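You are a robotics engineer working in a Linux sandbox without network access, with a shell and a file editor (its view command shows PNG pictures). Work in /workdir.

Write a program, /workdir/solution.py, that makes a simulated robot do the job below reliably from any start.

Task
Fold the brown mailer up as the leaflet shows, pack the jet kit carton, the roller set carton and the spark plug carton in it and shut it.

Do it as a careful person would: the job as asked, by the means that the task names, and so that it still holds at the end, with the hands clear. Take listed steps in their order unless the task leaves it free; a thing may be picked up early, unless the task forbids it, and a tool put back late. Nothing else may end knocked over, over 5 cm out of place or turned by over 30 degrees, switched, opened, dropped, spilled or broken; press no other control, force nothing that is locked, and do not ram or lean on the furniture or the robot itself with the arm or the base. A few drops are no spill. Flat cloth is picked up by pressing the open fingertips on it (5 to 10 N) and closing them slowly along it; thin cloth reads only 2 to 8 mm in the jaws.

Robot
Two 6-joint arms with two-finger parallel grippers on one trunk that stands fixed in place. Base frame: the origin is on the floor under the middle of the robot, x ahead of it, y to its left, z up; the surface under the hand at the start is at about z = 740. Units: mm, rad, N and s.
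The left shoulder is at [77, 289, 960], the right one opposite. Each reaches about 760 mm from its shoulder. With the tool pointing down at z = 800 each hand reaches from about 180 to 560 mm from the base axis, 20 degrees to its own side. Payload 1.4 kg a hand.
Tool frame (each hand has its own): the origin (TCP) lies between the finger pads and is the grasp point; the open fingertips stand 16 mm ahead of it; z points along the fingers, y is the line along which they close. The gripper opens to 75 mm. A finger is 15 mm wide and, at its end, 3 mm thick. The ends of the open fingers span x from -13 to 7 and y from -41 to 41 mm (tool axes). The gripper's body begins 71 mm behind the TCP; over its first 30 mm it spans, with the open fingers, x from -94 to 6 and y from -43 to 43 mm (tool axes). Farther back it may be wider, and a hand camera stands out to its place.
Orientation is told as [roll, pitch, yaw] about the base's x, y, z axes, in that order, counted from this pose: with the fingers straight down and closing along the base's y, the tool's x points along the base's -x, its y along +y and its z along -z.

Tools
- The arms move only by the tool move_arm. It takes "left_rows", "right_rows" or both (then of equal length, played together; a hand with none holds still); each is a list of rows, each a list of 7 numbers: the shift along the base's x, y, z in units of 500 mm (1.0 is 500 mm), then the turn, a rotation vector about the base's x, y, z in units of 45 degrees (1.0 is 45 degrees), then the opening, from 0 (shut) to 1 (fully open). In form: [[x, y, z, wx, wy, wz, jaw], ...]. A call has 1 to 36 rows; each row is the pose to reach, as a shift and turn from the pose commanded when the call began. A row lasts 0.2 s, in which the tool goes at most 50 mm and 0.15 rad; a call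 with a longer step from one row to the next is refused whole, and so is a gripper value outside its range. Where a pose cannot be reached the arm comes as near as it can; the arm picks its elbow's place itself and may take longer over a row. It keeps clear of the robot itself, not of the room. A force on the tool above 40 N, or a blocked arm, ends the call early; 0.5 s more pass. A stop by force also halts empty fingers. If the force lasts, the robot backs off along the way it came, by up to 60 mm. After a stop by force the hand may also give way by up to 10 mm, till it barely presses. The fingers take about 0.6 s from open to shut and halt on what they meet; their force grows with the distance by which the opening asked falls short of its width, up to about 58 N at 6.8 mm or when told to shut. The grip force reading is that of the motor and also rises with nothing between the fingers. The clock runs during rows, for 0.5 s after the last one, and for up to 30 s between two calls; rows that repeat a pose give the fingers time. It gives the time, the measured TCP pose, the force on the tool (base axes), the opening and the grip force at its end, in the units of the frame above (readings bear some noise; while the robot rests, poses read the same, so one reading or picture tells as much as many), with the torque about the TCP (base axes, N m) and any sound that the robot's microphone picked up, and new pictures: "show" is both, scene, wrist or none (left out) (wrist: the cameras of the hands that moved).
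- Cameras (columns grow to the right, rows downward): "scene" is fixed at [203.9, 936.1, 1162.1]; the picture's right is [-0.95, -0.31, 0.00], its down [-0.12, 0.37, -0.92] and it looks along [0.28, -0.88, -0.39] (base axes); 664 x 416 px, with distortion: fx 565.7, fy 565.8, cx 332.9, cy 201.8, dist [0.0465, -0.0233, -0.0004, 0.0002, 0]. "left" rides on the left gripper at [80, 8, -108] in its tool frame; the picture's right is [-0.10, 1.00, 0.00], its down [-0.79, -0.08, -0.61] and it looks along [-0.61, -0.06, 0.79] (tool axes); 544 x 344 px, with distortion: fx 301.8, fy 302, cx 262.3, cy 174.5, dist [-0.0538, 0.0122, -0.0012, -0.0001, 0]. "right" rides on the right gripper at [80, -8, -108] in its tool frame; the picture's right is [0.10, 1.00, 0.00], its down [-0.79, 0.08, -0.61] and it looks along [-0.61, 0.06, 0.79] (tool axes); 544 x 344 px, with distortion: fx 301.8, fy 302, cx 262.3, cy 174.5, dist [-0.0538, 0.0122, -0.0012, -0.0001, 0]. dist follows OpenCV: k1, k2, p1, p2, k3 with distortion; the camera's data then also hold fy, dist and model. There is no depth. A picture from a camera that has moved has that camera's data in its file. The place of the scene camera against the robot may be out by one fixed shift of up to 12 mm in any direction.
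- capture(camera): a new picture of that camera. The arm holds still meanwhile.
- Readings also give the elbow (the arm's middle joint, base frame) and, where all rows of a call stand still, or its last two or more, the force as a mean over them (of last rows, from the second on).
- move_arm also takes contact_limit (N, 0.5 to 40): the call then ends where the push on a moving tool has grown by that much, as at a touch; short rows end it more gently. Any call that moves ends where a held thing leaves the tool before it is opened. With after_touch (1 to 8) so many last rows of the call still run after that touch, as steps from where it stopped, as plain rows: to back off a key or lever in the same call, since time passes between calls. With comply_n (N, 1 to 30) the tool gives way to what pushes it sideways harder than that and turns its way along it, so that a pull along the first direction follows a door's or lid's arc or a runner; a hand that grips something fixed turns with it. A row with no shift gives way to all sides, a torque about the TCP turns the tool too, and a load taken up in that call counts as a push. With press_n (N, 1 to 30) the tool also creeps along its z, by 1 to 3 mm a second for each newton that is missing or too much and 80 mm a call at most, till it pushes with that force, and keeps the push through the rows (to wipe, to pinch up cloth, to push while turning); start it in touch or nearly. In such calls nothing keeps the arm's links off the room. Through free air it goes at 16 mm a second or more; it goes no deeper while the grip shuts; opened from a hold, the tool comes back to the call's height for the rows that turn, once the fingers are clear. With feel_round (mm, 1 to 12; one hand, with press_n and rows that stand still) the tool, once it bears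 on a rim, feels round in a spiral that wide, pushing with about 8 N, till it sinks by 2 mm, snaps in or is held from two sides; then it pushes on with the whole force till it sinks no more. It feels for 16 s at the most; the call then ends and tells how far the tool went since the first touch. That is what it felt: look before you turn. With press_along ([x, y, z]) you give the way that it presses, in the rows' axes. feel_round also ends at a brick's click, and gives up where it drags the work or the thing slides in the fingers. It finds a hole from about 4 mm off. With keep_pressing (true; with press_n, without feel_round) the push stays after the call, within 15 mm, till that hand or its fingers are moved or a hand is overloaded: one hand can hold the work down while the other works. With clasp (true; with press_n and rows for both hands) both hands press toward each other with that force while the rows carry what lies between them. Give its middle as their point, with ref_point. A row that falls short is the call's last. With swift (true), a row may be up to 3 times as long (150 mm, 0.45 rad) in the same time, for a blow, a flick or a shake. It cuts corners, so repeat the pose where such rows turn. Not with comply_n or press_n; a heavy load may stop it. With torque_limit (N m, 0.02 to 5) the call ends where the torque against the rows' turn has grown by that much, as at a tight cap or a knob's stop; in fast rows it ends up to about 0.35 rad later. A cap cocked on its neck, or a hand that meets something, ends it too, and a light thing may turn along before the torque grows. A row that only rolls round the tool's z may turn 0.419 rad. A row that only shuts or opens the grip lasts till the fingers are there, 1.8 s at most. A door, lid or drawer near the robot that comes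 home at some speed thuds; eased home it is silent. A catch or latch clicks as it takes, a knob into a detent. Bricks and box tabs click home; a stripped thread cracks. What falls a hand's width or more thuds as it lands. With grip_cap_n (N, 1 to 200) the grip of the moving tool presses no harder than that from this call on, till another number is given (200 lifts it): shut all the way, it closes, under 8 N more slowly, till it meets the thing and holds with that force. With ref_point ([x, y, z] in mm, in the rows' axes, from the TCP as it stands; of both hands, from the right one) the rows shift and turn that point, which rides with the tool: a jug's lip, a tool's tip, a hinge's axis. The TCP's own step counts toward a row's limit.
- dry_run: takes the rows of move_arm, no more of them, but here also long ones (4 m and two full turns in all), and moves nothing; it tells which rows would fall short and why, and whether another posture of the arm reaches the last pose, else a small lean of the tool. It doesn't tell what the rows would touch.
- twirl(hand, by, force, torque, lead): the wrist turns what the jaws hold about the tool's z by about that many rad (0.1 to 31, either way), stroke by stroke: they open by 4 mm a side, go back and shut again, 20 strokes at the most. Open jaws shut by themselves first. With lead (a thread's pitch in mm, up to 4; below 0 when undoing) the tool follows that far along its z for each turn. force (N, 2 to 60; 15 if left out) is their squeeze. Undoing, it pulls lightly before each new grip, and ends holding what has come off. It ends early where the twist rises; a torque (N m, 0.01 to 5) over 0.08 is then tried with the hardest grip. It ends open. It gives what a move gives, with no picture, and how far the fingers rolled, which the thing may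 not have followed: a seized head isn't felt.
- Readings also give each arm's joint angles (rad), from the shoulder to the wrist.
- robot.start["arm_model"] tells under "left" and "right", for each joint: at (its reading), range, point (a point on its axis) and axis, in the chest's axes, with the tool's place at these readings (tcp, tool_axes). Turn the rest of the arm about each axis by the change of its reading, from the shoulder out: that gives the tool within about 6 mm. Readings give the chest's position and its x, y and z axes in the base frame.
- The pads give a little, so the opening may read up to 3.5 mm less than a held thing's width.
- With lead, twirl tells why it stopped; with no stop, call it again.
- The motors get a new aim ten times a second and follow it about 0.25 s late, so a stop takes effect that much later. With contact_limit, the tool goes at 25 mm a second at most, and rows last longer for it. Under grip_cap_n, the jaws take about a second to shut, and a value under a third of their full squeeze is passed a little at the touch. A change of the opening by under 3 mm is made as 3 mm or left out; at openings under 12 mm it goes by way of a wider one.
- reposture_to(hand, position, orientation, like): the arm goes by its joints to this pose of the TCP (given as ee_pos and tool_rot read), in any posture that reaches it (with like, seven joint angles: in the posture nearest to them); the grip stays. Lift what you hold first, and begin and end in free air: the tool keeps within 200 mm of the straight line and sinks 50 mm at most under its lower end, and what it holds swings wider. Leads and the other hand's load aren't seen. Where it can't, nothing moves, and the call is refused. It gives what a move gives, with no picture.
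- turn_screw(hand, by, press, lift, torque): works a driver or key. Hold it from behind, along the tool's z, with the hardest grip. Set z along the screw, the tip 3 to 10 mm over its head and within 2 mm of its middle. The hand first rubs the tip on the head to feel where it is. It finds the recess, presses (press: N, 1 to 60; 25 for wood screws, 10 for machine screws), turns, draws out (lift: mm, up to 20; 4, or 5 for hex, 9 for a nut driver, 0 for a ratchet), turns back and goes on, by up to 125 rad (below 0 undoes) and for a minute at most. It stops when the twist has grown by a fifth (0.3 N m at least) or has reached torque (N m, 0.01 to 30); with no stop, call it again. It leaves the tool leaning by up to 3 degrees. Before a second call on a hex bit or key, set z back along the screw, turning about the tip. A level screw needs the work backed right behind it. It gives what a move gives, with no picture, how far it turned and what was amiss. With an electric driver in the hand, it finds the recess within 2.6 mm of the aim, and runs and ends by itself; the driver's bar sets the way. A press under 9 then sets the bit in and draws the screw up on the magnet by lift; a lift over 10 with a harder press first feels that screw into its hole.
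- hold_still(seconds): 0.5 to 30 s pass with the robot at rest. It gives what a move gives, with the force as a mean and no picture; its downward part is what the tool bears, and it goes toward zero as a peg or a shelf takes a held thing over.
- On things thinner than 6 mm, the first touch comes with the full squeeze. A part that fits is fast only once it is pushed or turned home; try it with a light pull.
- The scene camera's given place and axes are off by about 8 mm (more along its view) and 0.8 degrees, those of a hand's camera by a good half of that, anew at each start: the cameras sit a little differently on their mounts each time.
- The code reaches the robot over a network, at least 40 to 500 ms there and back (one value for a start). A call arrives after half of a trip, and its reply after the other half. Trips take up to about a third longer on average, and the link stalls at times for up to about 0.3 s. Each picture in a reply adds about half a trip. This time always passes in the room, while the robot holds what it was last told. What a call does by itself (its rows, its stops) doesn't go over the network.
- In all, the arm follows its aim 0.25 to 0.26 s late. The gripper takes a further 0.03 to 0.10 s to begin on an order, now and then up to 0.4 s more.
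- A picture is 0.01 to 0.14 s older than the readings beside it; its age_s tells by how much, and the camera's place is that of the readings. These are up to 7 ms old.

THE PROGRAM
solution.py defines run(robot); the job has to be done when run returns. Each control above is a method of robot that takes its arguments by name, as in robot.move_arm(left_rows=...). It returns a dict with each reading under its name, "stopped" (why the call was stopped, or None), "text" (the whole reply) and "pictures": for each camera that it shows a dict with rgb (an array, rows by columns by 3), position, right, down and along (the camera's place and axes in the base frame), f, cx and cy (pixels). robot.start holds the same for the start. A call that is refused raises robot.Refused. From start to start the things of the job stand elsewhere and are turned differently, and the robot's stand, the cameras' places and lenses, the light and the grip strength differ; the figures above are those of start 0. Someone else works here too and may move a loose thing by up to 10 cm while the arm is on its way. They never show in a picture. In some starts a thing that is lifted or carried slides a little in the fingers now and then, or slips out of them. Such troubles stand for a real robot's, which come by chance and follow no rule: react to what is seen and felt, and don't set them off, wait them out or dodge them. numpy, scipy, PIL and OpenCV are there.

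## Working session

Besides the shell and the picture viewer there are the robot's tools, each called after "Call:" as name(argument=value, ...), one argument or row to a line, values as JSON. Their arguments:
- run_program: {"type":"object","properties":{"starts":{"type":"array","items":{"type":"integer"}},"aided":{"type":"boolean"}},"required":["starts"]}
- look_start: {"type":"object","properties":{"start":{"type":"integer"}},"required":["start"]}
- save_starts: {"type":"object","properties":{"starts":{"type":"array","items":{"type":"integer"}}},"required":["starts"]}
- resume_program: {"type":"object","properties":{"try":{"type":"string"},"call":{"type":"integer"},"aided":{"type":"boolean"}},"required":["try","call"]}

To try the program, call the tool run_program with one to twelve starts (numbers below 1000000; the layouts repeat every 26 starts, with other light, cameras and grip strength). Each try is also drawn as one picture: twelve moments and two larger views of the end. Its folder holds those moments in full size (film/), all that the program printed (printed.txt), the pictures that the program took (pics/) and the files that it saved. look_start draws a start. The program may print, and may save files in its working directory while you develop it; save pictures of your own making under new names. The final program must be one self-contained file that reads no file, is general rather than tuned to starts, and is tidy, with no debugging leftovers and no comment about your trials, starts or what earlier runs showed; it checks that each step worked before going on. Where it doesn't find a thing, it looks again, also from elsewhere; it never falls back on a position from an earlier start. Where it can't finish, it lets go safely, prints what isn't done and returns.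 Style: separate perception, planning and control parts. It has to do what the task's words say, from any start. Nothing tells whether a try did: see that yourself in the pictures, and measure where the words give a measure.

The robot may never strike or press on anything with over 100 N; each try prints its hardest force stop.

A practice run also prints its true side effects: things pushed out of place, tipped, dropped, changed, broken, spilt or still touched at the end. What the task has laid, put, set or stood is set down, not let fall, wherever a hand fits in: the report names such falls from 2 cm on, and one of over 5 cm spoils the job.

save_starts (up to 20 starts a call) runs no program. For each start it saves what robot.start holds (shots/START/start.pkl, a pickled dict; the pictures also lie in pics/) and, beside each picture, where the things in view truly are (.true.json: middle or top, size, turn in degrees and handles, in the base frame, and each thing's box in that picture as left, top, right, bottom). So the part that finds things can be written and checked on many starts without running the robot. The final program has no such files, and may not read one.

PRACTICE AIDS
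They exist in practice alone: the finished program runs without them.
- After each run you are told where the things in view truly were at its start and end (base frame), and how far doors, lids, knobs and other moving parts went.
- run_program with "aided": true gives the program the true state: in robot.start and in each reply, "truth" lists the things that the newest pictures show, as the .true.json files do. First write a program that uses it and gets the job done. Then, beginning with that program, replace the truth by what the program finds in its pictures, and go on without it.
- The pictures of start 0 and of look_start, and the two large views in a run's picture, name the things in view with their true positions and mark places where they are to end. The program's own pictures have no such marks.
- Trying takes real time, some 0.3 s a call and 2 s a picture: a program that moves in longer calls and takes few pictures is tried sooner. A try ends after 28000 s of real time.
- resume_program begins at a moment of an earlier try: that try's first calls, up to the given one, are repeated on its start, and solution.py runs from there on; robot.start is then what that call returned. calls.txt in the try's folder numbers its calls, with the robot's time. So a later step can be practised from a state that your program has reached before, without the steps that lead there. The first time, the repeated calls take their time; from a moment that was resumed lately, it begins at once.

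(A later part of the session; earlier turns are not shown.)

```bash
cd /workdir
python3 - <<'E'
import cv2,numpy as np,pickle
# top-down mosaics from the scene camera
def proj(P,c):
    d=P-c['position']; x=d@c['right'];y=d@c['down'];z=d@c['along']
    x=x/z;y=y/z;k1,k2,p1,p2,k3=c['dist'];r=x*x+y*y;s=1+k1*r+k2*r*r
    return (x*s+2*p1*x*y+p2*(r+2*x*x))*c['f']+c['cx'],(y*s+p1*(r+2*y*y)+2*p2*x*y)*c['fy']+c['cy'],z,r
out=[]
for i in [0,2,5,10,23,14,16,4,15]:
    d=pickle.load(open(f'shots/{i}/start.pkl','rb'))
    X,Y=np.meshgrid(np.arange(1000,-100,-2.5),np.arange(750,-750,-2.5),indexing='ij')
    P=np.dstack([X,Y,np.full_like(X,741)])
    c=d['pictures']['scene']
    u,v,z,r=proj(P,c)
    im=cv2.remap(c['rgb'][:,:,::-1].copy(),u.astype('f4'),v.astype('f4'),cv2.INTER_LINEAR); im[(z<0)|(r>1.2)]=0
    for x in range(0,1000,200): cv2.line(im,(0,int((1000-x)/2.5)),(600,int((1000-x)/2.5)),(255,255,0),1)
    for y in range(-600,700,200): cv2.line(im,(int((750-y)/2.5),0),(int((750-y)/2.5),440),(255,255,0),1)
    for y in(300,-300): cv2.circle(im,(int((750-y)/2.5),int(940/2.5)),6,(0,0,255),-1)
    cv2.putText(im,str(i),(10,30),0,1,(0,0,255),2)
    out.append(im)
cv2.imwrite('tmp/top.png',np.vstack([np.hstack(out[r*3:r*3+3]) for r in range(3)]))
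E
```

```text
(no output)
```

View /workdir/tmp/top.png

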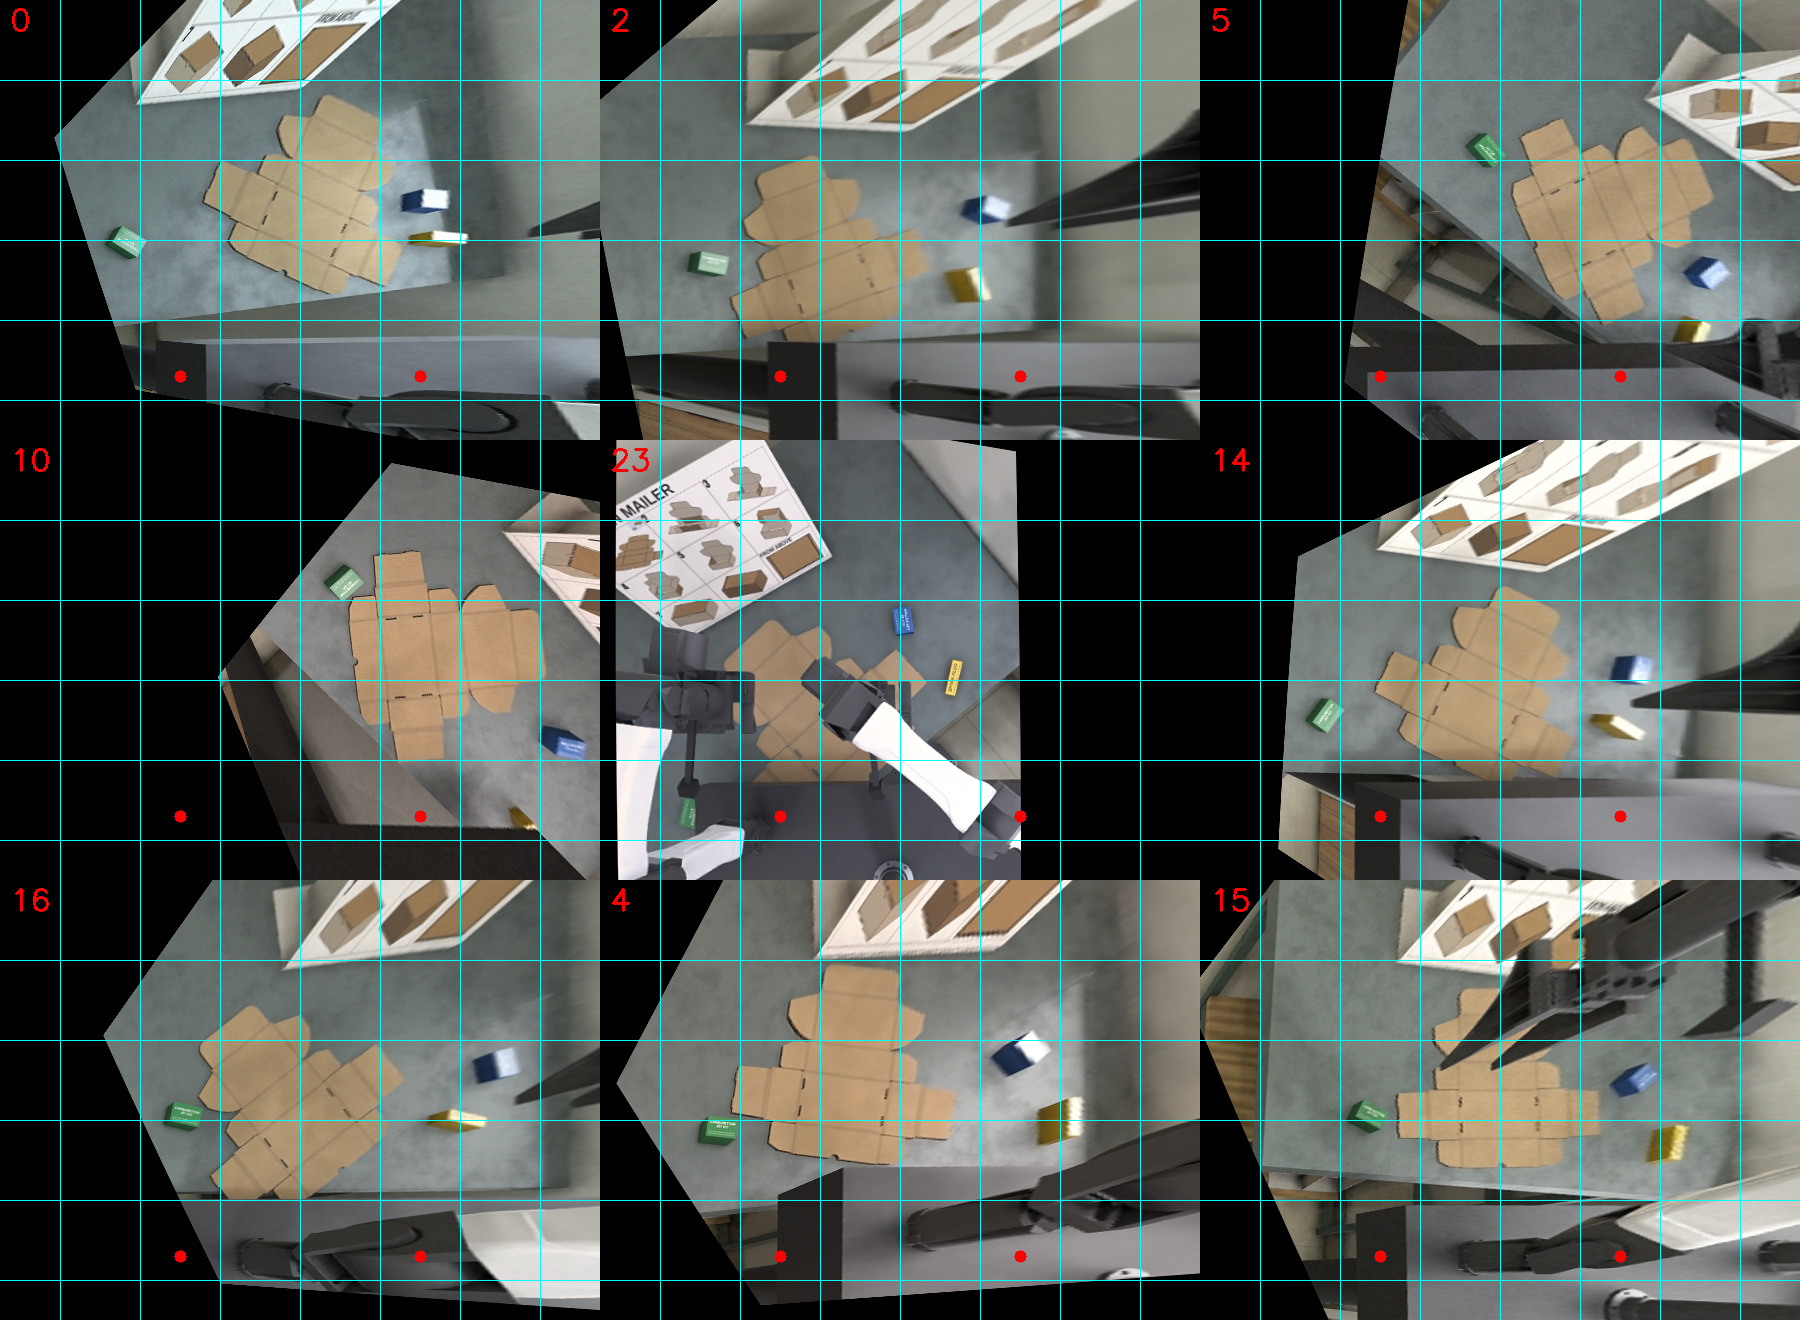

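```bash
cd /workdir
cat > dev.py <<'E'
import numpy as np, pickle, cv2, os
from scipy.spatial.transform import Rotation as Rot
np.set_printoptions(precision=2,suppress=True,linewidth=200)
R0=np.diag([-1.,1,-1])
def rv(v): return Rot.from_rotvec(np.asarray(v,float)).as_matrix()
def lg(R): return Rot.from_matrix(R).as_rotvec()
def Rx(d): return rv([np.radians(d),0,0])
def Ry(d): return rv([0,np.radians(d),0])
def Rz(d): return rv([0,0,np.radians(d)])
def tool(rpy): return Rot.from_euler('xyz',rpy).as_matrix()@R0
def unit(v):
    v=np.asarray(v,float); return v/np.linalg.norm(v)
J=[0,1,3,4,5,6]
class Kin:
    def __init__(s,start,h):
        m=start['arm_model'][h]; c=np.array(start['chest position']); A=np.array(start['chest axes'])
        s.at=np.array(m['at'])[J]; s.rng=np.array(m['range'])[J]
        s.pt=np.array(m['point'])[J]@A+c; s.ax=np.array(m['axis'])[J]@A
        s.ax/=np.linalg.norm(s.ax,axis=1)[:,None]
        s.tcp=np.array(m['tcp'])@A+c; s.R=Rot.from_matrix((np.array(m['tool_axes'])@A).T).as_matrix()
        s.K=[np.array([[0,-a[2],a[1]],[a[2],0,-a[0]],[-a[1],a[0],0]]) for a in s.ax]
        s.K2=[k@k for k in s.K]
    def fk(s,q):
        R=np.eye(3);t=np.zeros(3);P=np.zeros((6,3));A=np.zeros((6,3))
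        for i in range(6):
            P[i]=R@s.pt[i]+t;A[i]=R@s.ax[i];d=q[i]-s.at[i]
            r=np.eye(3)+np.sin(d)*s.K[i]+(1-np.cos(d))*s.K2[i]
            R=R@r;t=P[i]-R@s.pt[i]
        return R@s.tcp+t,R@s.R,P,A
    def jac(s,q):
        p,R,P,A=s.fk(q); return np.vstack([np.cross(A,p-P).T,A.T])
    def ik(s,p,R,q=None,n=60):
        q=(s.at if q is None else q).copy()
        for _ in range(n):
            pp,RR,P,A=s.fk(q); e=np.r_[p-pp,200*lg(R@RR.T)]
            if np.abs(e).max()<.05: break
            Jm=np.vstack([np.cross(A,pp-P).T,200*A.T])
            dq=np.linalg.solve(Jm.T@Jm+100*np.eye(6),Jm.T@e); dq*=min(1,.4/np.abs(dq).max())
            q=np.clip(q+dq,s.rng[:,0],s.rng[:,1])
        return q,np.linalg.norm(e)
def pose(r,h): return np.array(r[h+'_ee_pos'],float),tool(r[h+'_tool_rot'])
def joints(r,h): return np.array(r[h+'_joint angles'])[J]
class Bot:
    def __init__(s,robot):
        s.robot=robot; s.r=robot.start; s.log=[]
        s.cmd={h:list(pose(s.r,h)) for h in('left','right')}
        s.jaw={h:min(1,s.r[h+'_opening']/75) for h in('left','right')}
    def rows(s,h,wps,step,rstep):
        p,R=s.cmd[h]; out=[]; j=s.jaw[h]
        for w in wps:
            P=np.array(w[0],float) if w[0] is not None else p; Q=w[1] if len(w)>1 and w[1] is not None else R; jj=w[2] if len(w)>2 else j
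            d=lg(Q@R.T); n=max(1,int(np.ceil(max(np.linalg.norm(P-p)/step,np.linalg.norm(d)/rstep))))
            for k in range(1,n+1): out.append((p+(P-p)*k/n,rv(d*k/n)@R,jj))
            p,R,j=P,Q,jj
        return out
    def go(s,left=None,right=None,step=40,rstep=.13,**kw):
        T={h:s.rows(h,w,step,rstep) for h,w in(('left',left),('right',right)) if w}
        n=max(len(t) for t in T.values())
        for h in T: T[h]+= [T[h][-1]]*(n-len(T[h]))
        for a in range(0,n,36):
            args={}
            for h,t in T.items():
                p,R=s.cmd[h]
                args[h+'_rows']=[[*map(float,(P-p)/500),*map(float,lg(Q@R.T)/(np.pi/4)),float(j)] for P,Q,j in t[a:a+36]]
            k=dict(kw)
            if a+36<n: k.pop('show',None)
            s.r=s.robot.move_arm(**args,**k); s.log.append(s.r)
            for h,t in T.items():
                P,Q,j=t[a:a+36][-1]; s.jaw[h]=j
                s.cmd[h]=[P,Q] if not (s.r['stopped'] or 'press_n' in kw) else list(pose(s.r,h))
            s.r['cmd']={h:(c[0].copy(),c[1].copy()) for h,c in s.cmd.items()}
            if s.r['stopped']: break
        return s.r
    def pr(s,h,tag=''):
        p,R=pose(s.r,h); c=s.cmd[h]
        print(f"{tag} t{s.r['time']:.1f} {h[0]} p",p,'p-cmd',p-c[0],'dR',np.degrees(lg(R@c[1].T)),'F',np.array(s.r[h+'_ft_force']),'o',s.r[h+'_opening'],s.r['stopped'] or '')
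    def save(s,name): pickle.dump([s.robot.start]+s.log,open(name,'wb'))
E
cat > solution.py <<'E'
import sys; sys.path.insert(0,'/workdir')
from dev import *
def run(robot):
    print(os.getcwd(), [a for a in dir(robot) if not a.startswith('_')])
    b=Bot(robot)
    print(robot.start['truth'])
    b.go(right=[([300,-400,1000],R0)],show='both'); b.pr('right')
    print(b.r['text']); print(b.r.keys())
    for p,R in [([330,60,1000],Ry(10)@R0),([330,60,900],Ry(10)@R0),([400,0,950],Rz(-30)@Ry(20)@R0),([450,0,950],Ry(0)@R0),([400,100,850],Rz(-60)@R0),([400,60,850],Rz(-40)@Ry(-30)@R0),([330,60,880],Rz(40)@R0),([300,0,880],Rx(-30)@R0),([300,0,880],Rx(20)@R0),([380,0,800],Rz(-30)@Ry(-20)@R0)]:
        b.go(left=[(p,R)],show='both'); b.pr('left')
    b.go(left=[([380,60,780],Rz(-30)@Ry(-20)@R0,0)],show='both'); b.pr('left')
    b.go(left=[([380,60,740],None,0)],show='both',contact_limit=5); b.pr('left'); print(b.r['text'])
    b.go(left=[(None,)]*3); b.pr('left')
    for k in range(5):
        b.go(left=[(b.cmd['left'][0]+[0,0,-3],)]); b.pr('left')
    b.go(left=[(b.cmd['left'][0]+[0,0,60],)],show='both'); b.pr('left')
    b.go(left=[([330,60,1000],Ry(10)@R0,0)],right=[([350,-150,1000],Rz(90)@Ry(-30)@R0)],show='both'); b.pr('left')
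    b.save('log.pkl')
E
```

```text
(no output)
```

Call:
run_program(
  starts=[6],
  aided=true,
)

```text
start 6: the program ran to its end; ended at 34 s after 21 calls; force stops 0; side effects: none; picture: runs/003_start6/film.png
truly, at the start (base frame, mm): brown mailer middle [373.0, 85.0, 741.0], turned -98.0 degrees; jet kit carton middle [424.0, 412.0, 748.0], turned 46.0 degrees; brown mailer inside top [377.0, 85.0, 743.0], turned -98.0 degrees; roller set carton middle [499.0, -298.0, 749.0], turned 95.0 degrees; spark plug carton middle [353.0, -313.0, 750.0], turned 102.0 degrees; brown mailer right inner wall middle [344.0, -132.0, 741.0], turned to 0.0 degrees (shut 90.0, open 0.0); brown mailer front wall middle [276.0, 98.0, 741.0], turned to 0.0 degrees (shut 90.0, open 0.0); brown mailer right wall top middle [349.0, -93.0, 741.0], turned to 0.0 degrees (shut 90.0, open 0.0); brown mailer right outer wall middle [355.0, -53.0, 741.0], turned to 0.0 degrees (shut 90.0, open 0.0); brown mailer right front ear middle [260.0, -28.0, 741.0], turned to -0.0 degrees (shut 90.0, open 0.0); brown mailer left front ear middle [295.0, 225.0, 741.0], turned to -0.0 degrees (shut 90.0, open 0.0); brown mailer left outer wall middle [392.0, 224.0, 741.0], turned to 0.0 degrees (shut 90.0, open 0.0); brown mailer right back ear middle [452.0, -54.0, 741.0], turned to 0.0 degrees (shut 90.0, open 0.0); brown mailer back wall middle [471.0, 72.0, 741.0], turned to -0.0 degrees (shut 90.0, open 0.0); brown mailer left wall top middle [397.0, 264.0, 741.0], turned to 0.0 degrees (shut 90.0, open 0.0); brown mailer left back ear middle [486.0, 199.0, 741.0], turned to 0.0 degrees (shut 90.0, open 0.0)
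truly, at the end (base frame, mm): brown mailer middle [384.0, 79.0, 742.0], turned -97.0 degrees; jet kit carton middle [424.0, 412.0, 748.0], turned 46.0 degrees; brown mailer inside top [388.0, 78.0, 743.0], turned -97.0 degrees; roller set carton middle [499.0, -298.0, 749.0], turned 95.0 degrees; spark plug carton middle [353.0, -313.0, 750.0], turned 102.0 degrees; brown mailer front wall middle [287.0, 91.0, 742.0], turned to 0.0 degrees (shut 90.0, open 0.0); brown mailer right front ear middle [272.0, -35.0, 742.0], turned to 0.0 degrees (shut 90.0, open 0.0); brown mailer right outer wall middle [366.0, -60.0, 742.0], turned to 0.0 degrees (shut 90.0, open 0.0); brown mailer back wall middle [481.0, 66.0, 742.0], turned to -0.0 degrees (shut 90.0, open 0.0); brown mailer left front ear middle [304.0, 218.0, 742.0], turned to 0.0 degrees (shut 90.0, open 0.0); brown mailer right wall top middle [361.0, -100.0, 742.0], turned to 0.0 degrees (shut 90.0, open 0.0); brown mailer left outer wall middle [402.0, 217.0, 742.0], turned to 0.0 degrees (shut 90.0, open 0.0); brown mailer right inner wall middle [356.0, -139.0, 742.0], turned to 0.0 degrees (shut 90.0, open 0.0); brown mailer right back ear middle [463.0, -60.0, 742.0], turned to 0.0 degrees (shut 90.0, open 0.0); brown mailer left wall top middle [407.0, 257.0, 742.0], turned to -0.0 degrees (shut 90.0, open 0.0); brown mailer left back ear middle [496.0, 193.0, 742.0], turned to 0.0 degrees (shut 90.0, open 0.0)
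truly, parts that move: brown mailer right inner wall turns from 90 (shut) to 0 (open) degrees: 0 at the start, 0 to 0 on the way, 0 at the end; brown mailer front wall turns from 90 (shut) to 0 (open) degrees: 0 at the start, 0 to 0 on the way, 0 at the end; brown mailer right wall top turns from 90 (shut) to 0 (open) degrees: 0 at the start, 0 to 0 on the way, 0 at the end; brown mailer right outer wall turns from 90 (shut) to 0 (open) degrees: 0 at the start, 0 to 0 on the way, 0 at the end; brown mailer right front ear turns from 90 (shut) to 0 (open) degrees: -0 at the start, -0 to -0 on the way, 0 at the end; brown mailer left front ear turns from 90 (shut) to 0 (open) degrees: -0 at the start, -0 to -0 on the way, 0 at the end; brown mailer left outer wall turns from 90 (shut) to 0 (open) degrees: 0 at the start, 0 to 0 on the way, 0 at the end; brown mailer right back ear turns from 90 (shut) to 0 (open) degrees: 0 at the start, 0 to 0 on the way, 0 at the end
8 837.6] p-cmd [-42.2  51.8 -42.4] dR [ 2.87 -9.18 14.45] F [-1.1  1.6  0.6] o 74.9 
 t17.7 l p [258.8  48.9 838.6] p-cmd [-41.2  48.9 -41.4] dR [-3.91 -0.46 16.9 ] F [0.5 0.2 2.3] o 74.9 
 t19.9 l p [257.1  50.1 837.5] p-cmd [-42.9  50.1 -42.5] dR [ -3.72 -12.93  10.69] F [-1.9  2.9  1. ] o 74.9 
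 t21.9 l p [332.9  48.6 764.9] p-cmd [-47.1  48.6 -35.1] dR [-11.2   -2.4   12.07] F [-4.4 -0.6 12.9] o 74.9 
 t23.6 l p [345.3  86.2 755.3] p-cmd [-34.7  26.2 -24.7] dR [-17.17  -4.39  11.05] F [-1.7 -1.3  8.6] o 0.0 
 t24.8 l p [347.2  81.7 758. ] p-cmd [0. 0. 0.] dR [0. 0. 0.] F [1.2 0.9 0.3] o 0.0 stopped in row 1 (left hand): the force on the tool changed by as much as was asked; the commanded pose now lies on the row's line, as far along as the tool got
time: 24.8
left_ee_pos: [347.2, 81.7, 758.0]
left_tool_rot: [-0.304, -0.536, -0.199]
left_ft_force: [1.2, 0.9, 0.3]
left_ft_torque: [-0.09, 0.01, -0.03]
left_opening: 0.0
left_grip_force: 38.6
left_joint angles: [0.564, 0.452, 0.0, 2.416, -0.326, 1.466, 0.312]
left_elbow: [174.0, 228.1, 1197.2]
right_ee_pos: [297.4, -403.3, 999.8]
right_tool_rot: [-0.007, 0.002, -0.003]
right_ft_force: [0.3, 1.0, 0.3]
right_ft_torque: [0.04, 0.02, -0.03]
right_opening: 74.9
right_grip_force: 0.1
right_joint angles: [-0.349, 0.106, 0.0, 1.635, 1.4, 1.578, -0.346]
right_elbow: [105.1, -316.0, 1223.1]
left joints allow a turn about the tool's z of: [2.443, -1.745]
chest position: [0.1, -0.1, 960.0]
chest axes: [[1.0, 0.0, 0.0], [0.0, 1.0, 0.0], [0.0, 0.0, 1.0]]
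stopped in row 1 (left hand): the force on the tool changed by as much as was asked; the commanded pose now lies on the row's line, as far along as the tool got
 t26.2 l p [347.8  82.6 757.6] p-cmd [ 0.6  0.9 -0.4] dR [ 0.32 -0.18  0.21] F [ 0.7 -1.4  1. ] o 0.0 
 t27.0 l p [346.8  83.4 756.1] p-cmd [-0.4  1.7  1.1] dR [ 0.43 -0.09  0.03] F [-1.3  0.8  2.6] o 0.0 
 t27.9 l p [347.3  82.6 755.4] p-cmd [0.1 0.9 3.4] dR [ 0.16 -0.21 -0.05] F [-2.9  3.5  8.9] o 0.0 
 t28.7 l p [349.3  81.  755.4] p-cmd [ 2.1 -0.7  6.4] dR [-0.25 -0.77 -0.06] F [-1.3  0.3  6.3] o 0.0 
 t29.6 l p [351.5  79.8 755. ] p-cmd [ 4.3 -1.9  9. ] dR [-0.65 -1.27 -0.01] F [-1.6  1.7  9.5] o 0.0 
 t30.4 l p [353.2  78.5 754.7] p-cmd [ 6.  -3.2 11.7] dR [-1.06 -1.6  -0.05] F [-4.5  3.7 11.4] o 0.0 
 t31.4 l p [344.   86.2 799.5] p-cmd [-3.2  4.5 -3.5] dR [ 0.74  0.67 -0.05] F [ 0.8 -0.4 -2.5] o 0.0 
 t33.6 l p [327.7  67.8 977.1] p-cmd [ -2.3   7.8 -22.9] dR [-0.8  -3.28 -1.95] F [-5.2  4.3 -3.4] o 0.0
```

```bash
cd /workdir && ls runs/003_start6 runs/003_start6/film; ls runs/003_start6/pics | head -8; cut -c1-330 runs/003_start6/printed.txt | sed -n '1,3p;20,36p'; head -c 600 runs/003_start6/calls.txt; python3 - <<'E'
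import pickle,glob
f=glob.glob('runs/003_start6/**/log.pkl',recursive=True)+glob.glob('log.pkl'); print(f)
L=pickle.load(open(f[0],'rb'))
for r in L[2:13]: print(r['text'].split('chest axes')[1].split('\n')[1:])
E
```

```text
runs/003_start6:
calls.txt
film
film.png
log.pkl
pics
printed.txt
solution.py

runs/003_start6/film:
00_0s.png
01_3s.png
02_5s.png
03_8s.png
04_10s.png
05_15s.png
06_18s.png
07_22s.png
08_24s.png
09_30s.png
10_31s.png
11_34s.png
000_left.json
000_left.png
000_right.json
000_right.png
000_scene.json
000_scene.png
001_right.json
001_right.png
/workdir/runs/003_start6 ['Refused', 'start']
[{'name': 'brown mailer', 'centre': [373.0, 85.0, 741.0], 'size': [206.0, 123.0, 3.0], 'yaw': -98.0, 'tilt': 0, 'foot_top_z': [740.0, 743.0]}, {'name': 'jet kit carton', 'centre': [424.0, 412.0, 748.0], 'size': [70.0, 46.0, 17.0], 'yaw': 46.0, 'tilt': 0, 'foot_top_z': [740.0, 757.0]}, {'name': 'brown mailer inside', 'top': [377.
 t2.0 r p [ 297.1 -402.4  999.8] p-cmd [-2.9 -2.4 -0.2] dR [-0.29  0.17 -0.11] F [-2.8  1.  -1.8] o 74.9 
right_elbow: [104.9, -316.0, 1223.2]
right joints allow a turn about the tool's z of: [2.618, -1.745]
chest position: [0.1, -0.1, 960.0]
chest axes: [[1.0, 0.0, 0.0], [0.0, 1.0, 0.0], [0.0, 0.0, 1.0]]
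dict_keys(['stopped', 'text', 'time', 'left_ee_pos', 'left_tool_rot', 'left_ft_force', 'left_ft_torque', 'left_opening', 'left_grip_force', 'left_joint angles', 'left_elbow', 'right_ee_pos', 'right_tool_rot', 'right_ft_force', 'right_ft_torque', 'right_opening', 'right_grip_force', 'right_joint angles', 'right_elbow', "right joi
 t3.2 l p [323.4  80.7 983.6] p-cmd [ -6.6  20.7 -16.4] dR [-0.12 -3.53 -0.21] F [-3.1  1.9 -1.8] o 74.9 
 t4.6 l p [323.7  79.  885. ] p-cmd [ -6.3  19.  -15. ] dR [-0.29 -3.81 -0.19] F [-0.2  0.1  0.3] o 74.9 
 t6.0 l p [357.2  50.  909.3] p-cmd [-42.8  50.  -40.7] dR [-2.89 -8.38 15.33] F [-3.3  1.8 -1.1] o 74.9 
 t7.8 l p [407.1  49.2 905.2] p-cmd [-42.9  49.2 -44.8] dR [-3.68 -8.34 14.15] F [ 4.5 -3.1  0.8] o 74.9 
 t10.5 l p [356.7 149.3 806.2] p-cmd [-43.3  49.3 -43.8] dR [-9.11 -0.78 14.78] F [ 2.9 -1.8 -1.2] o 74.9 
 t12.3 l p [357.7 109.7 806.2] p-cmd [-42.3  49.7 -43.8] dR [-13.47   0.22  10.74] F [ 1.8 -0.4 -0.5] o 74.9 
 t15.4 l p [287.8 111.8 837.6] p-cmd [-42.2  51.8 -42.4] dR [ 2.87 -9.18 14.45] F [-1.1  1.6  0.6] o 74.9 
 t17.7 l p [258.8  48.9 838.6] p-cmd [-41.2  48.9 -41.4] dR [-3.91 -0.46 16.9 ] F [0.5 0.2 2.3] o 74.9 
 t19.9 l p [257.1  50.1 837.5] p-cmd [-42.9  50.1 -42.5] dR [ -3.72 -12.93  10.69] F [-1.9  2.9  1. ] o 74.9 
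 t21.9 l p [332.9  48.6 764.9] p-cmd [-47.1  48.6 -35.1] dR [-11.2   -2.4   12.07] F [-4.4 -0.6 12.9] o 74.9 
 t23.6 l p [345.3  86.2 755.3] p-cmd [-34.7  26.2 -24.7] dR [-17.17  -4.39  11.05] F [-1.7 -1.3  8.6] o 0.0 
 t24.8 l p [347.2  81.7 758. ] p-cmd [0. 0. 0.] dR [0. 0. 0.] F [1.2 0.9 0.3] o 0.0 stopped in row 1 (left hand): the force on the tool changed by as much as was asked; the commanded pose now lies on the row's line, as far along as the tool got
1 2.0 s move_arm
2 3.2 s move_arm
3 4.6 s move_arm
4 6.0 s move_arm
5 7.8 s move_arm
6 10.5 s move_arm
7 12.3 s move_arm
8 15.4 s move_arm
9 17.7 s move_arm
10 19.9 s move_arm
11 21.9 s move_arm
12 23.6 s move_arm
13 24.8 s move_arm
14 26.2 s move_arm
15 27.0 s move_arm
16 27.9 s move_arm
17 28.7 s move_arm
18 29.6 s move_arm
19 30.4 s move_arm
20 31.4 s move_arm
21 33.6 s move_arm
['runs/003_start6/log.pkl']
[]
[]
[]
[]
[]
[]
[]
[]
[]
[]
[]
```

View /workdir/runs/003_start6/film.png

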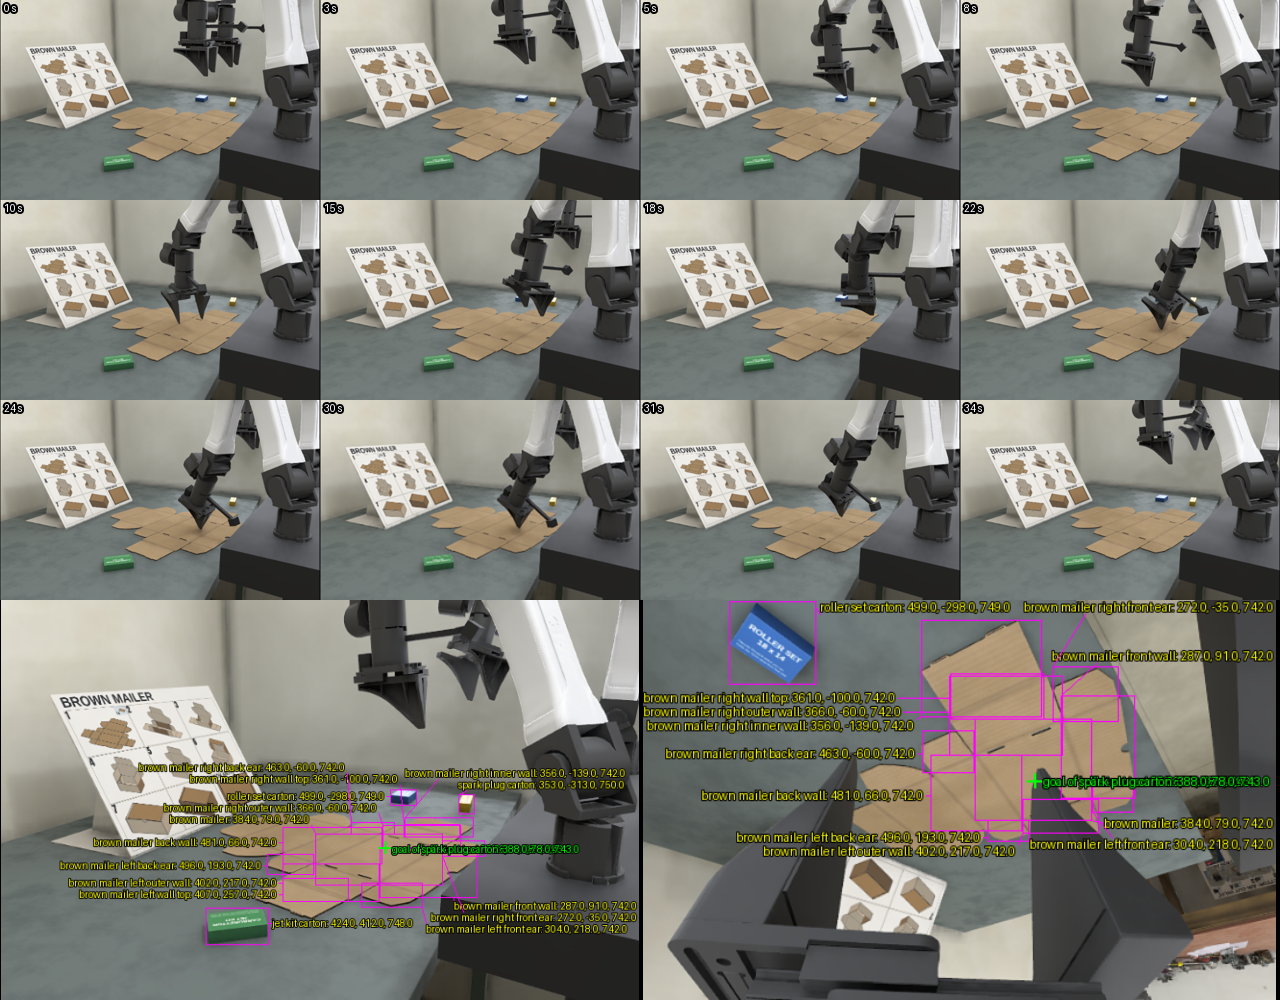

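```bash
cd /workdir && python3 - <<'E'
from dev import *
L=pickle.load(open('runs/003_start6/log.pkl','rb'))
print(list(L[2].keys())[18:])
k=Kin(L[0],'left')
for r in L[2:14]:
    q=joints(r,'left'); p,R=pose(r,'left'); pp,RR,_,_=k.fk(q)
    print([l[:250] for l in r['text'].split('\n') if not l.startswith(('left_','right_','chest','time','left joints'))], q, pp-p, np.degrees(lg(RR@R.T)))
print([t['name'] for t in L[5]['truth']])
ims=[r['pictures']['left']['rgb'][:,:,::-1] for r in L[2:14]]
cv2.imwrite('tmp/a.png',np.vstack([np.hstack(ims[r*3:r*3+3]) for r in range(3)]))
E
```

```text
['right_joint angles', 'right_elbow', "left joints allow a turn about the tool's z of", 'chest position', 'chest axes', 'truth', 'pictures', 'cmd']
['left hand out of reach, approached as far as the arm can: row 2 (row 2: joint 4 at its end (1 is at the shoulder); short by 26.0 mm and 0.052 rad)'] [0.59 0.51 1.19 1.53 1.51 0.58] [ 0.42 -0.32  0.19] [-0.08 -0.06 -0.01]
[] [0.59 0.54 1.54 1.15 1.51 0.59] [ 0.26 -0.08 -0.04] [-0.01  0.04 -0.03]
['left hand out of reach, approached as far as the arm can: row 3 (row 3: joint 4 at its end (1 is at the shoulder); short by 12.0 mm and 0.052 rad)'] [0.63 0.86 0.94 1.53 1.51 0.37] [0.76 0.05 0.34] [-0.02 -0.08  0.09]
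[] [0.57 0.6  1.32 1.06 1.61 0.81] [ 0.76 -0.21  0.63] [-0.13 -0.11  0.04]
[] [ 0.45  0.48  1.93  0.62  1.45 -0.33] [0.04 0.25 0.2 ] [ 0.04 -0.07  0.04]
[] [ 0.47  0.24  2.46 -0.21  1.38  0.08] [-0.07 -0.61  0.05] [-0.02  0.1  -0.11]
[] [0.62 0.17 2.23 0.67 1.72 1.57] [ 0.22 -0.27  0.5 ] [-0.03 -0.01  0.06]
[] [0.61 0.12 2.49 0.05 1.22 0.99] [ 0.19 -0.18  0.1 ] [-0.04 -0.05 -0.13]
[] [0.94 0.5  1.78 1.01 1.87 1.19] [-0.3   0.04 -0.25] [0.02 0.1  0.04]
[] [ 0.71  0.47  2.26 -0.07  1.61  0.42] [ 0.28 -0.31  0.15] [-0.    0.04  0.07]
[] [ 0.56  0.45  2.42 -0.32  1.48  0.31] [-0.1  -0.19 -0.3 ] [0.   0.07 0.04]
["stopped in row 1 (left hand): the force on the tool changed by as much as was asked; the commanded pose now lies on the row's line, as far along as the tool got"] [ 0.56  0.45  2.42 -0.33  1.47  0.31] [-0.15  0.21 -0.24] [ 0.12 -0.01 -0.05]
['brown mailer', 'jet kit carton', 'brown mailer inside', 'roller set carton', 'spark plug carton', 'brown mailer back wall', 'brown mailer right back ear', 'brown mailer right outer wall', 'brown mailer front wall', 'brown mailer right wall top', 'brown mailer lid', 'brown mailer right front ear', 'brown mailer left back ear', 'brown mailer left outer wall', 'brown mailer right lid wing', 'brown mailer right inner wall']
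```

View /workdir/tmp/a.png

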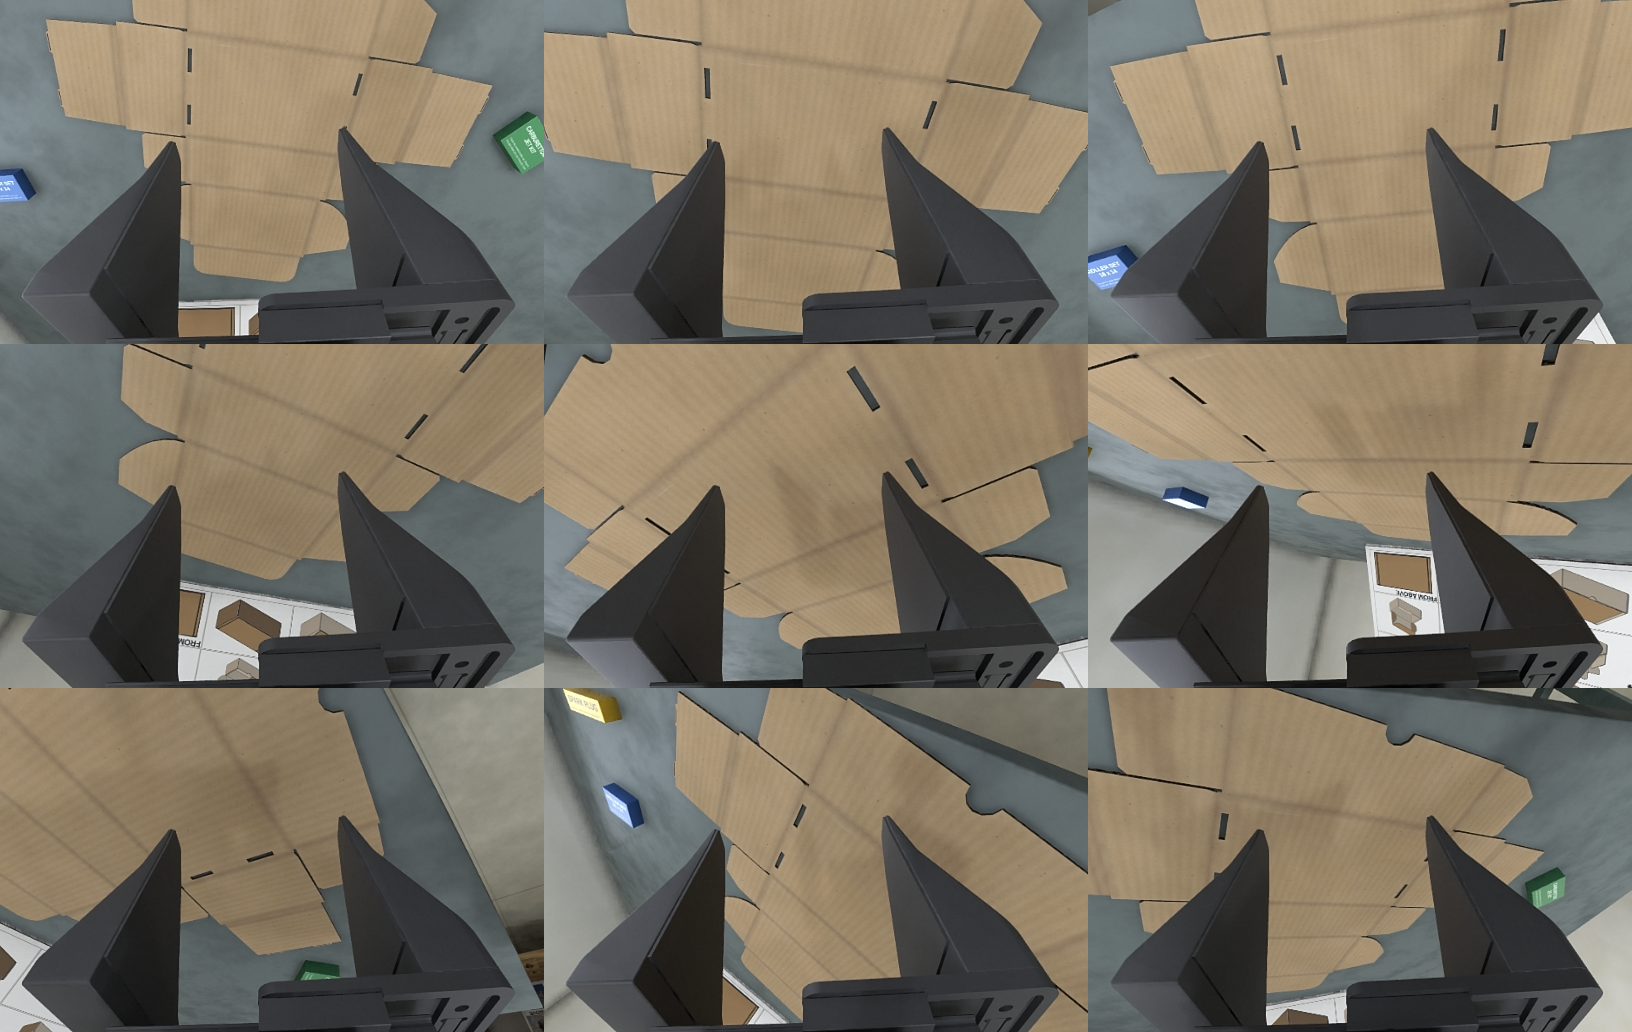

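```bash
cd /workdir && cat >> dev.py <<'E'
def camR(c):
    return Rot.from_matrix(np.array([c['right'],c['down'],c['along']]).T).as_matrix()
def proj(P,c,p=None,R=None):
    if p is None: p,R=c['position'],camR(c)
    d=(P-p)@R; z=d[...,2]; x=d[...,0]/z;y=d[...,1]/z
    k1,k2,p1,p2,k3=c['dist'];r=x*x+y*y;s=1+k1*r+k2*r*r
    return np.stack([(x*s+2*p1*x*y+p2*(r+2*x*x))*c['f']+c['cx'],(y*s+p1*(r+2*y*y)+2*p2*x*y)*c['fy']+c['cy']],-1),z,r
def Kmat(c): return np.array([[c['f'],0,c['cx']],[0,c['fy'],c['cy']],[0,0,1]])
def rect(c,p,R,s=1.,box=(340,-150,280,-280),z=3):
    X,Y=np.meshgrid(np.arange(box[0],box[1],-s),np.arange(box[2],box[3],-s),indexing='ij')
    uv,zz,r=proj(np.dstack([X,Y,np.full_like(X,z)]),c,p,R)
    im=cv2.remap(c['rgb'][:,:,::-1].copy(),uv[...,0].astype('f4'),uv[...,1].astype('f4'),cv2.INTER_CUBIC); im[(zz<0)|(r>2.5)]=0
    return im
E
python3 - <<'E'
from dev import *
d=pickle.load(open('shots/4/start.pkl','rb')); c=d['pictures']['left']
cv2.imwrite('tmp/a.png',cv2.resize(c['rgb'][:290,80:500,::-1],None,fx=4,fy=4,interpolation=cv2.INTER_CUBIC))
E
```

```text
(no output)
```

View /workdir/tmp/a.png

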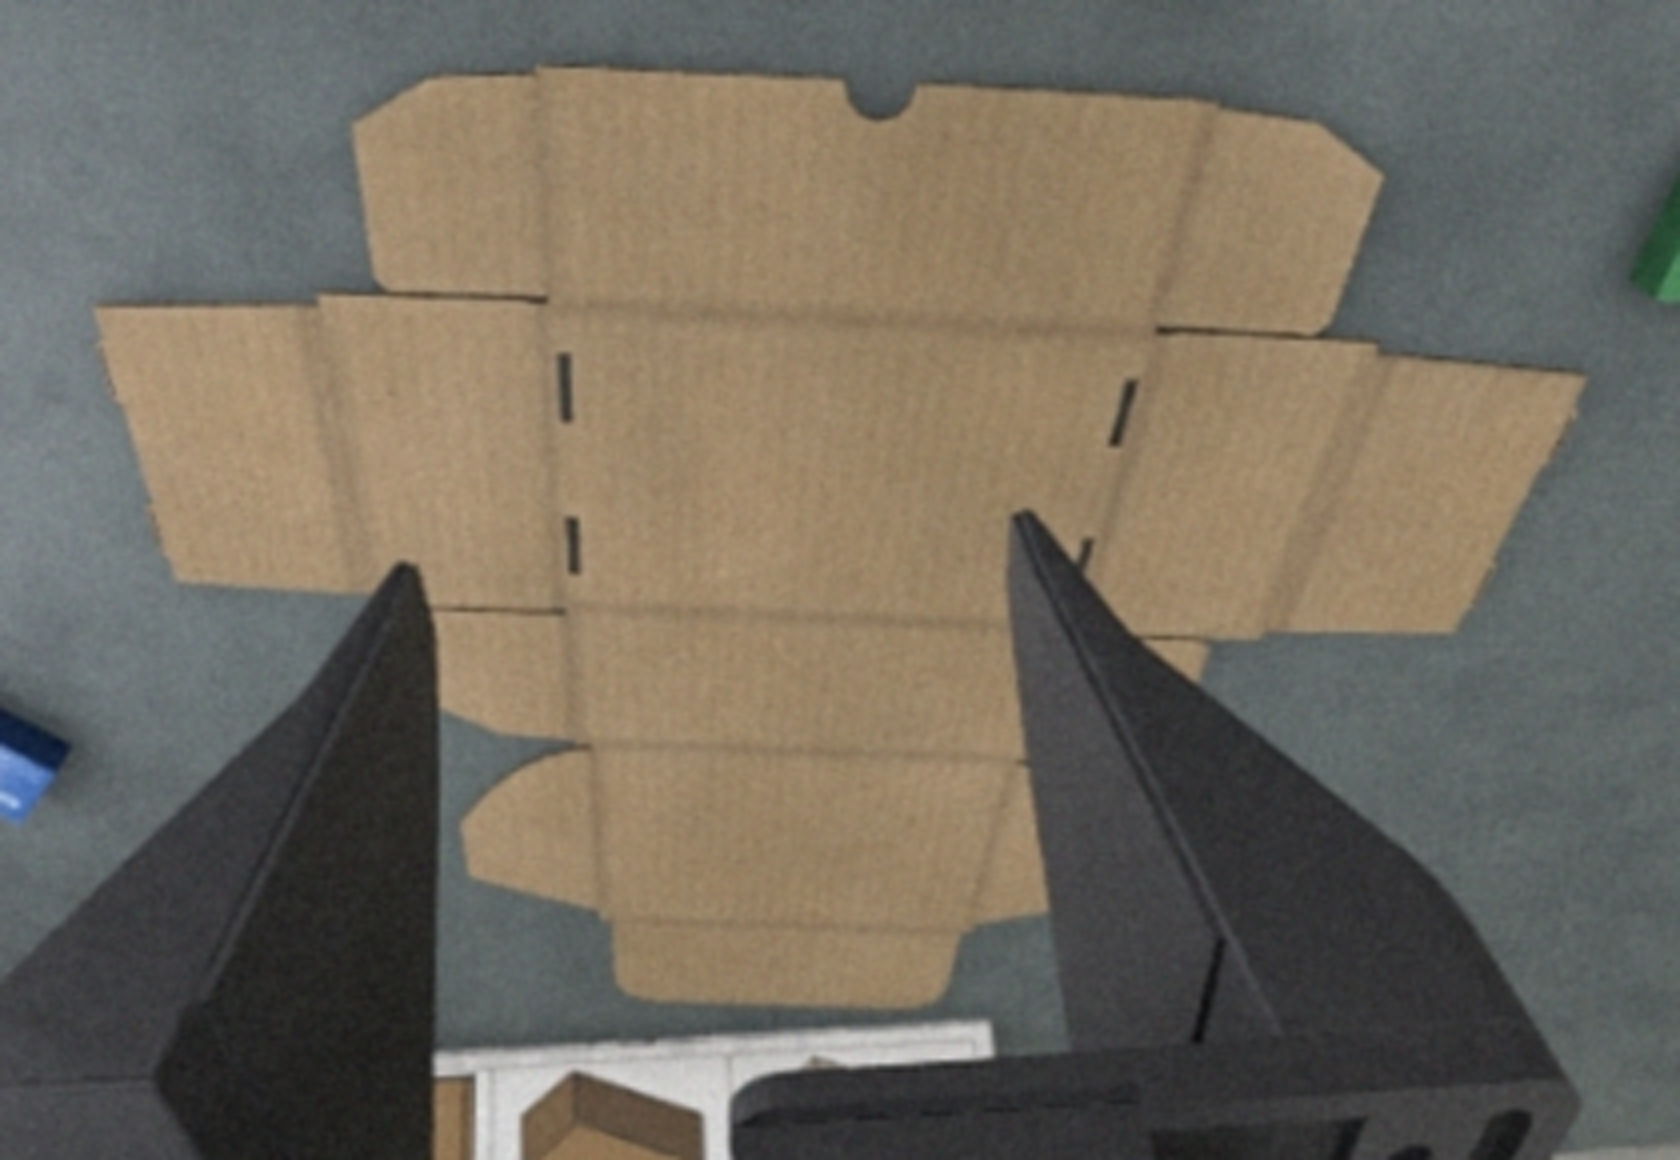

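```bash
cd /workdir && cat > tmp/mosaic.py <<'E'
import sys; sys.path.insert(0,'/workdir')
from dev import *
import json
from scipy.optimize import least_squares
from scipy.ndimage import map_coordinates, gaussian_filter
d=pickle.load(open('shots/4/start.pkl','rb')); c=d['pictures']['left']
P=np.array([[-133.7,-100],[-133.7,100],[-61.5,-100],[-61.5,100],[61.5,-100],[254.2,-92.3],[254.2,92.3],[134.7,-100]]);P=np.c_[P,np.full(len(P),3.)]
U=np.array([[538,66],[1217,102],[547,303],[1157,332],[565,610],[603,918],[970,930],[575,745]])
U=(U+.5)/4-.5+[80,0]
ok,r,t=cv2.solvePnP(P,U,Kmat(c),np.array(c['dist']),flags=cv2.SOLVEPNP_IPPE)
r,t=cv2.solvePnPRefineLM(P,U,Kmat(c),np.array(c['dist']),r,t)
R=cv2.Rodrigues(r)[0].T; p=-R@t.ravel()
print(np.abs(proj(P,c,p,R)[0]-U).max(), Rz(-8)@p+[417,199,740]-c['position'], np.degrees(lg(Rz(-8)@R@camR(c).T)))
im=rect(c,p,R,.4)
for u in range(-140,340,20): 
    y=int((340-u)/.4); cv2.line(im,(0,y),(1400,y),(0,0,0) if u%100==0 else (200,200,0),1); cv2.putText(im,str(u),(0,y),0,.5,(0,0,255),1)
for v in range(-260,280,20): 
    x=int((280-v)/.4); cv2.line(im,(x,0),(x,1400),(0,0,0) if v%100==0 else (200,200,0),1); cv2.putText(im,str(v),(x,12),0,.4,(0,0,255),1)
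cv2.imwrite('tmp/a.png',im)
E
python3 tmp/mosaic.py
```

```text
0.5574809889937171 [-11.13  -3.69   0.34] [-0.91 -4.01  0.01]
```

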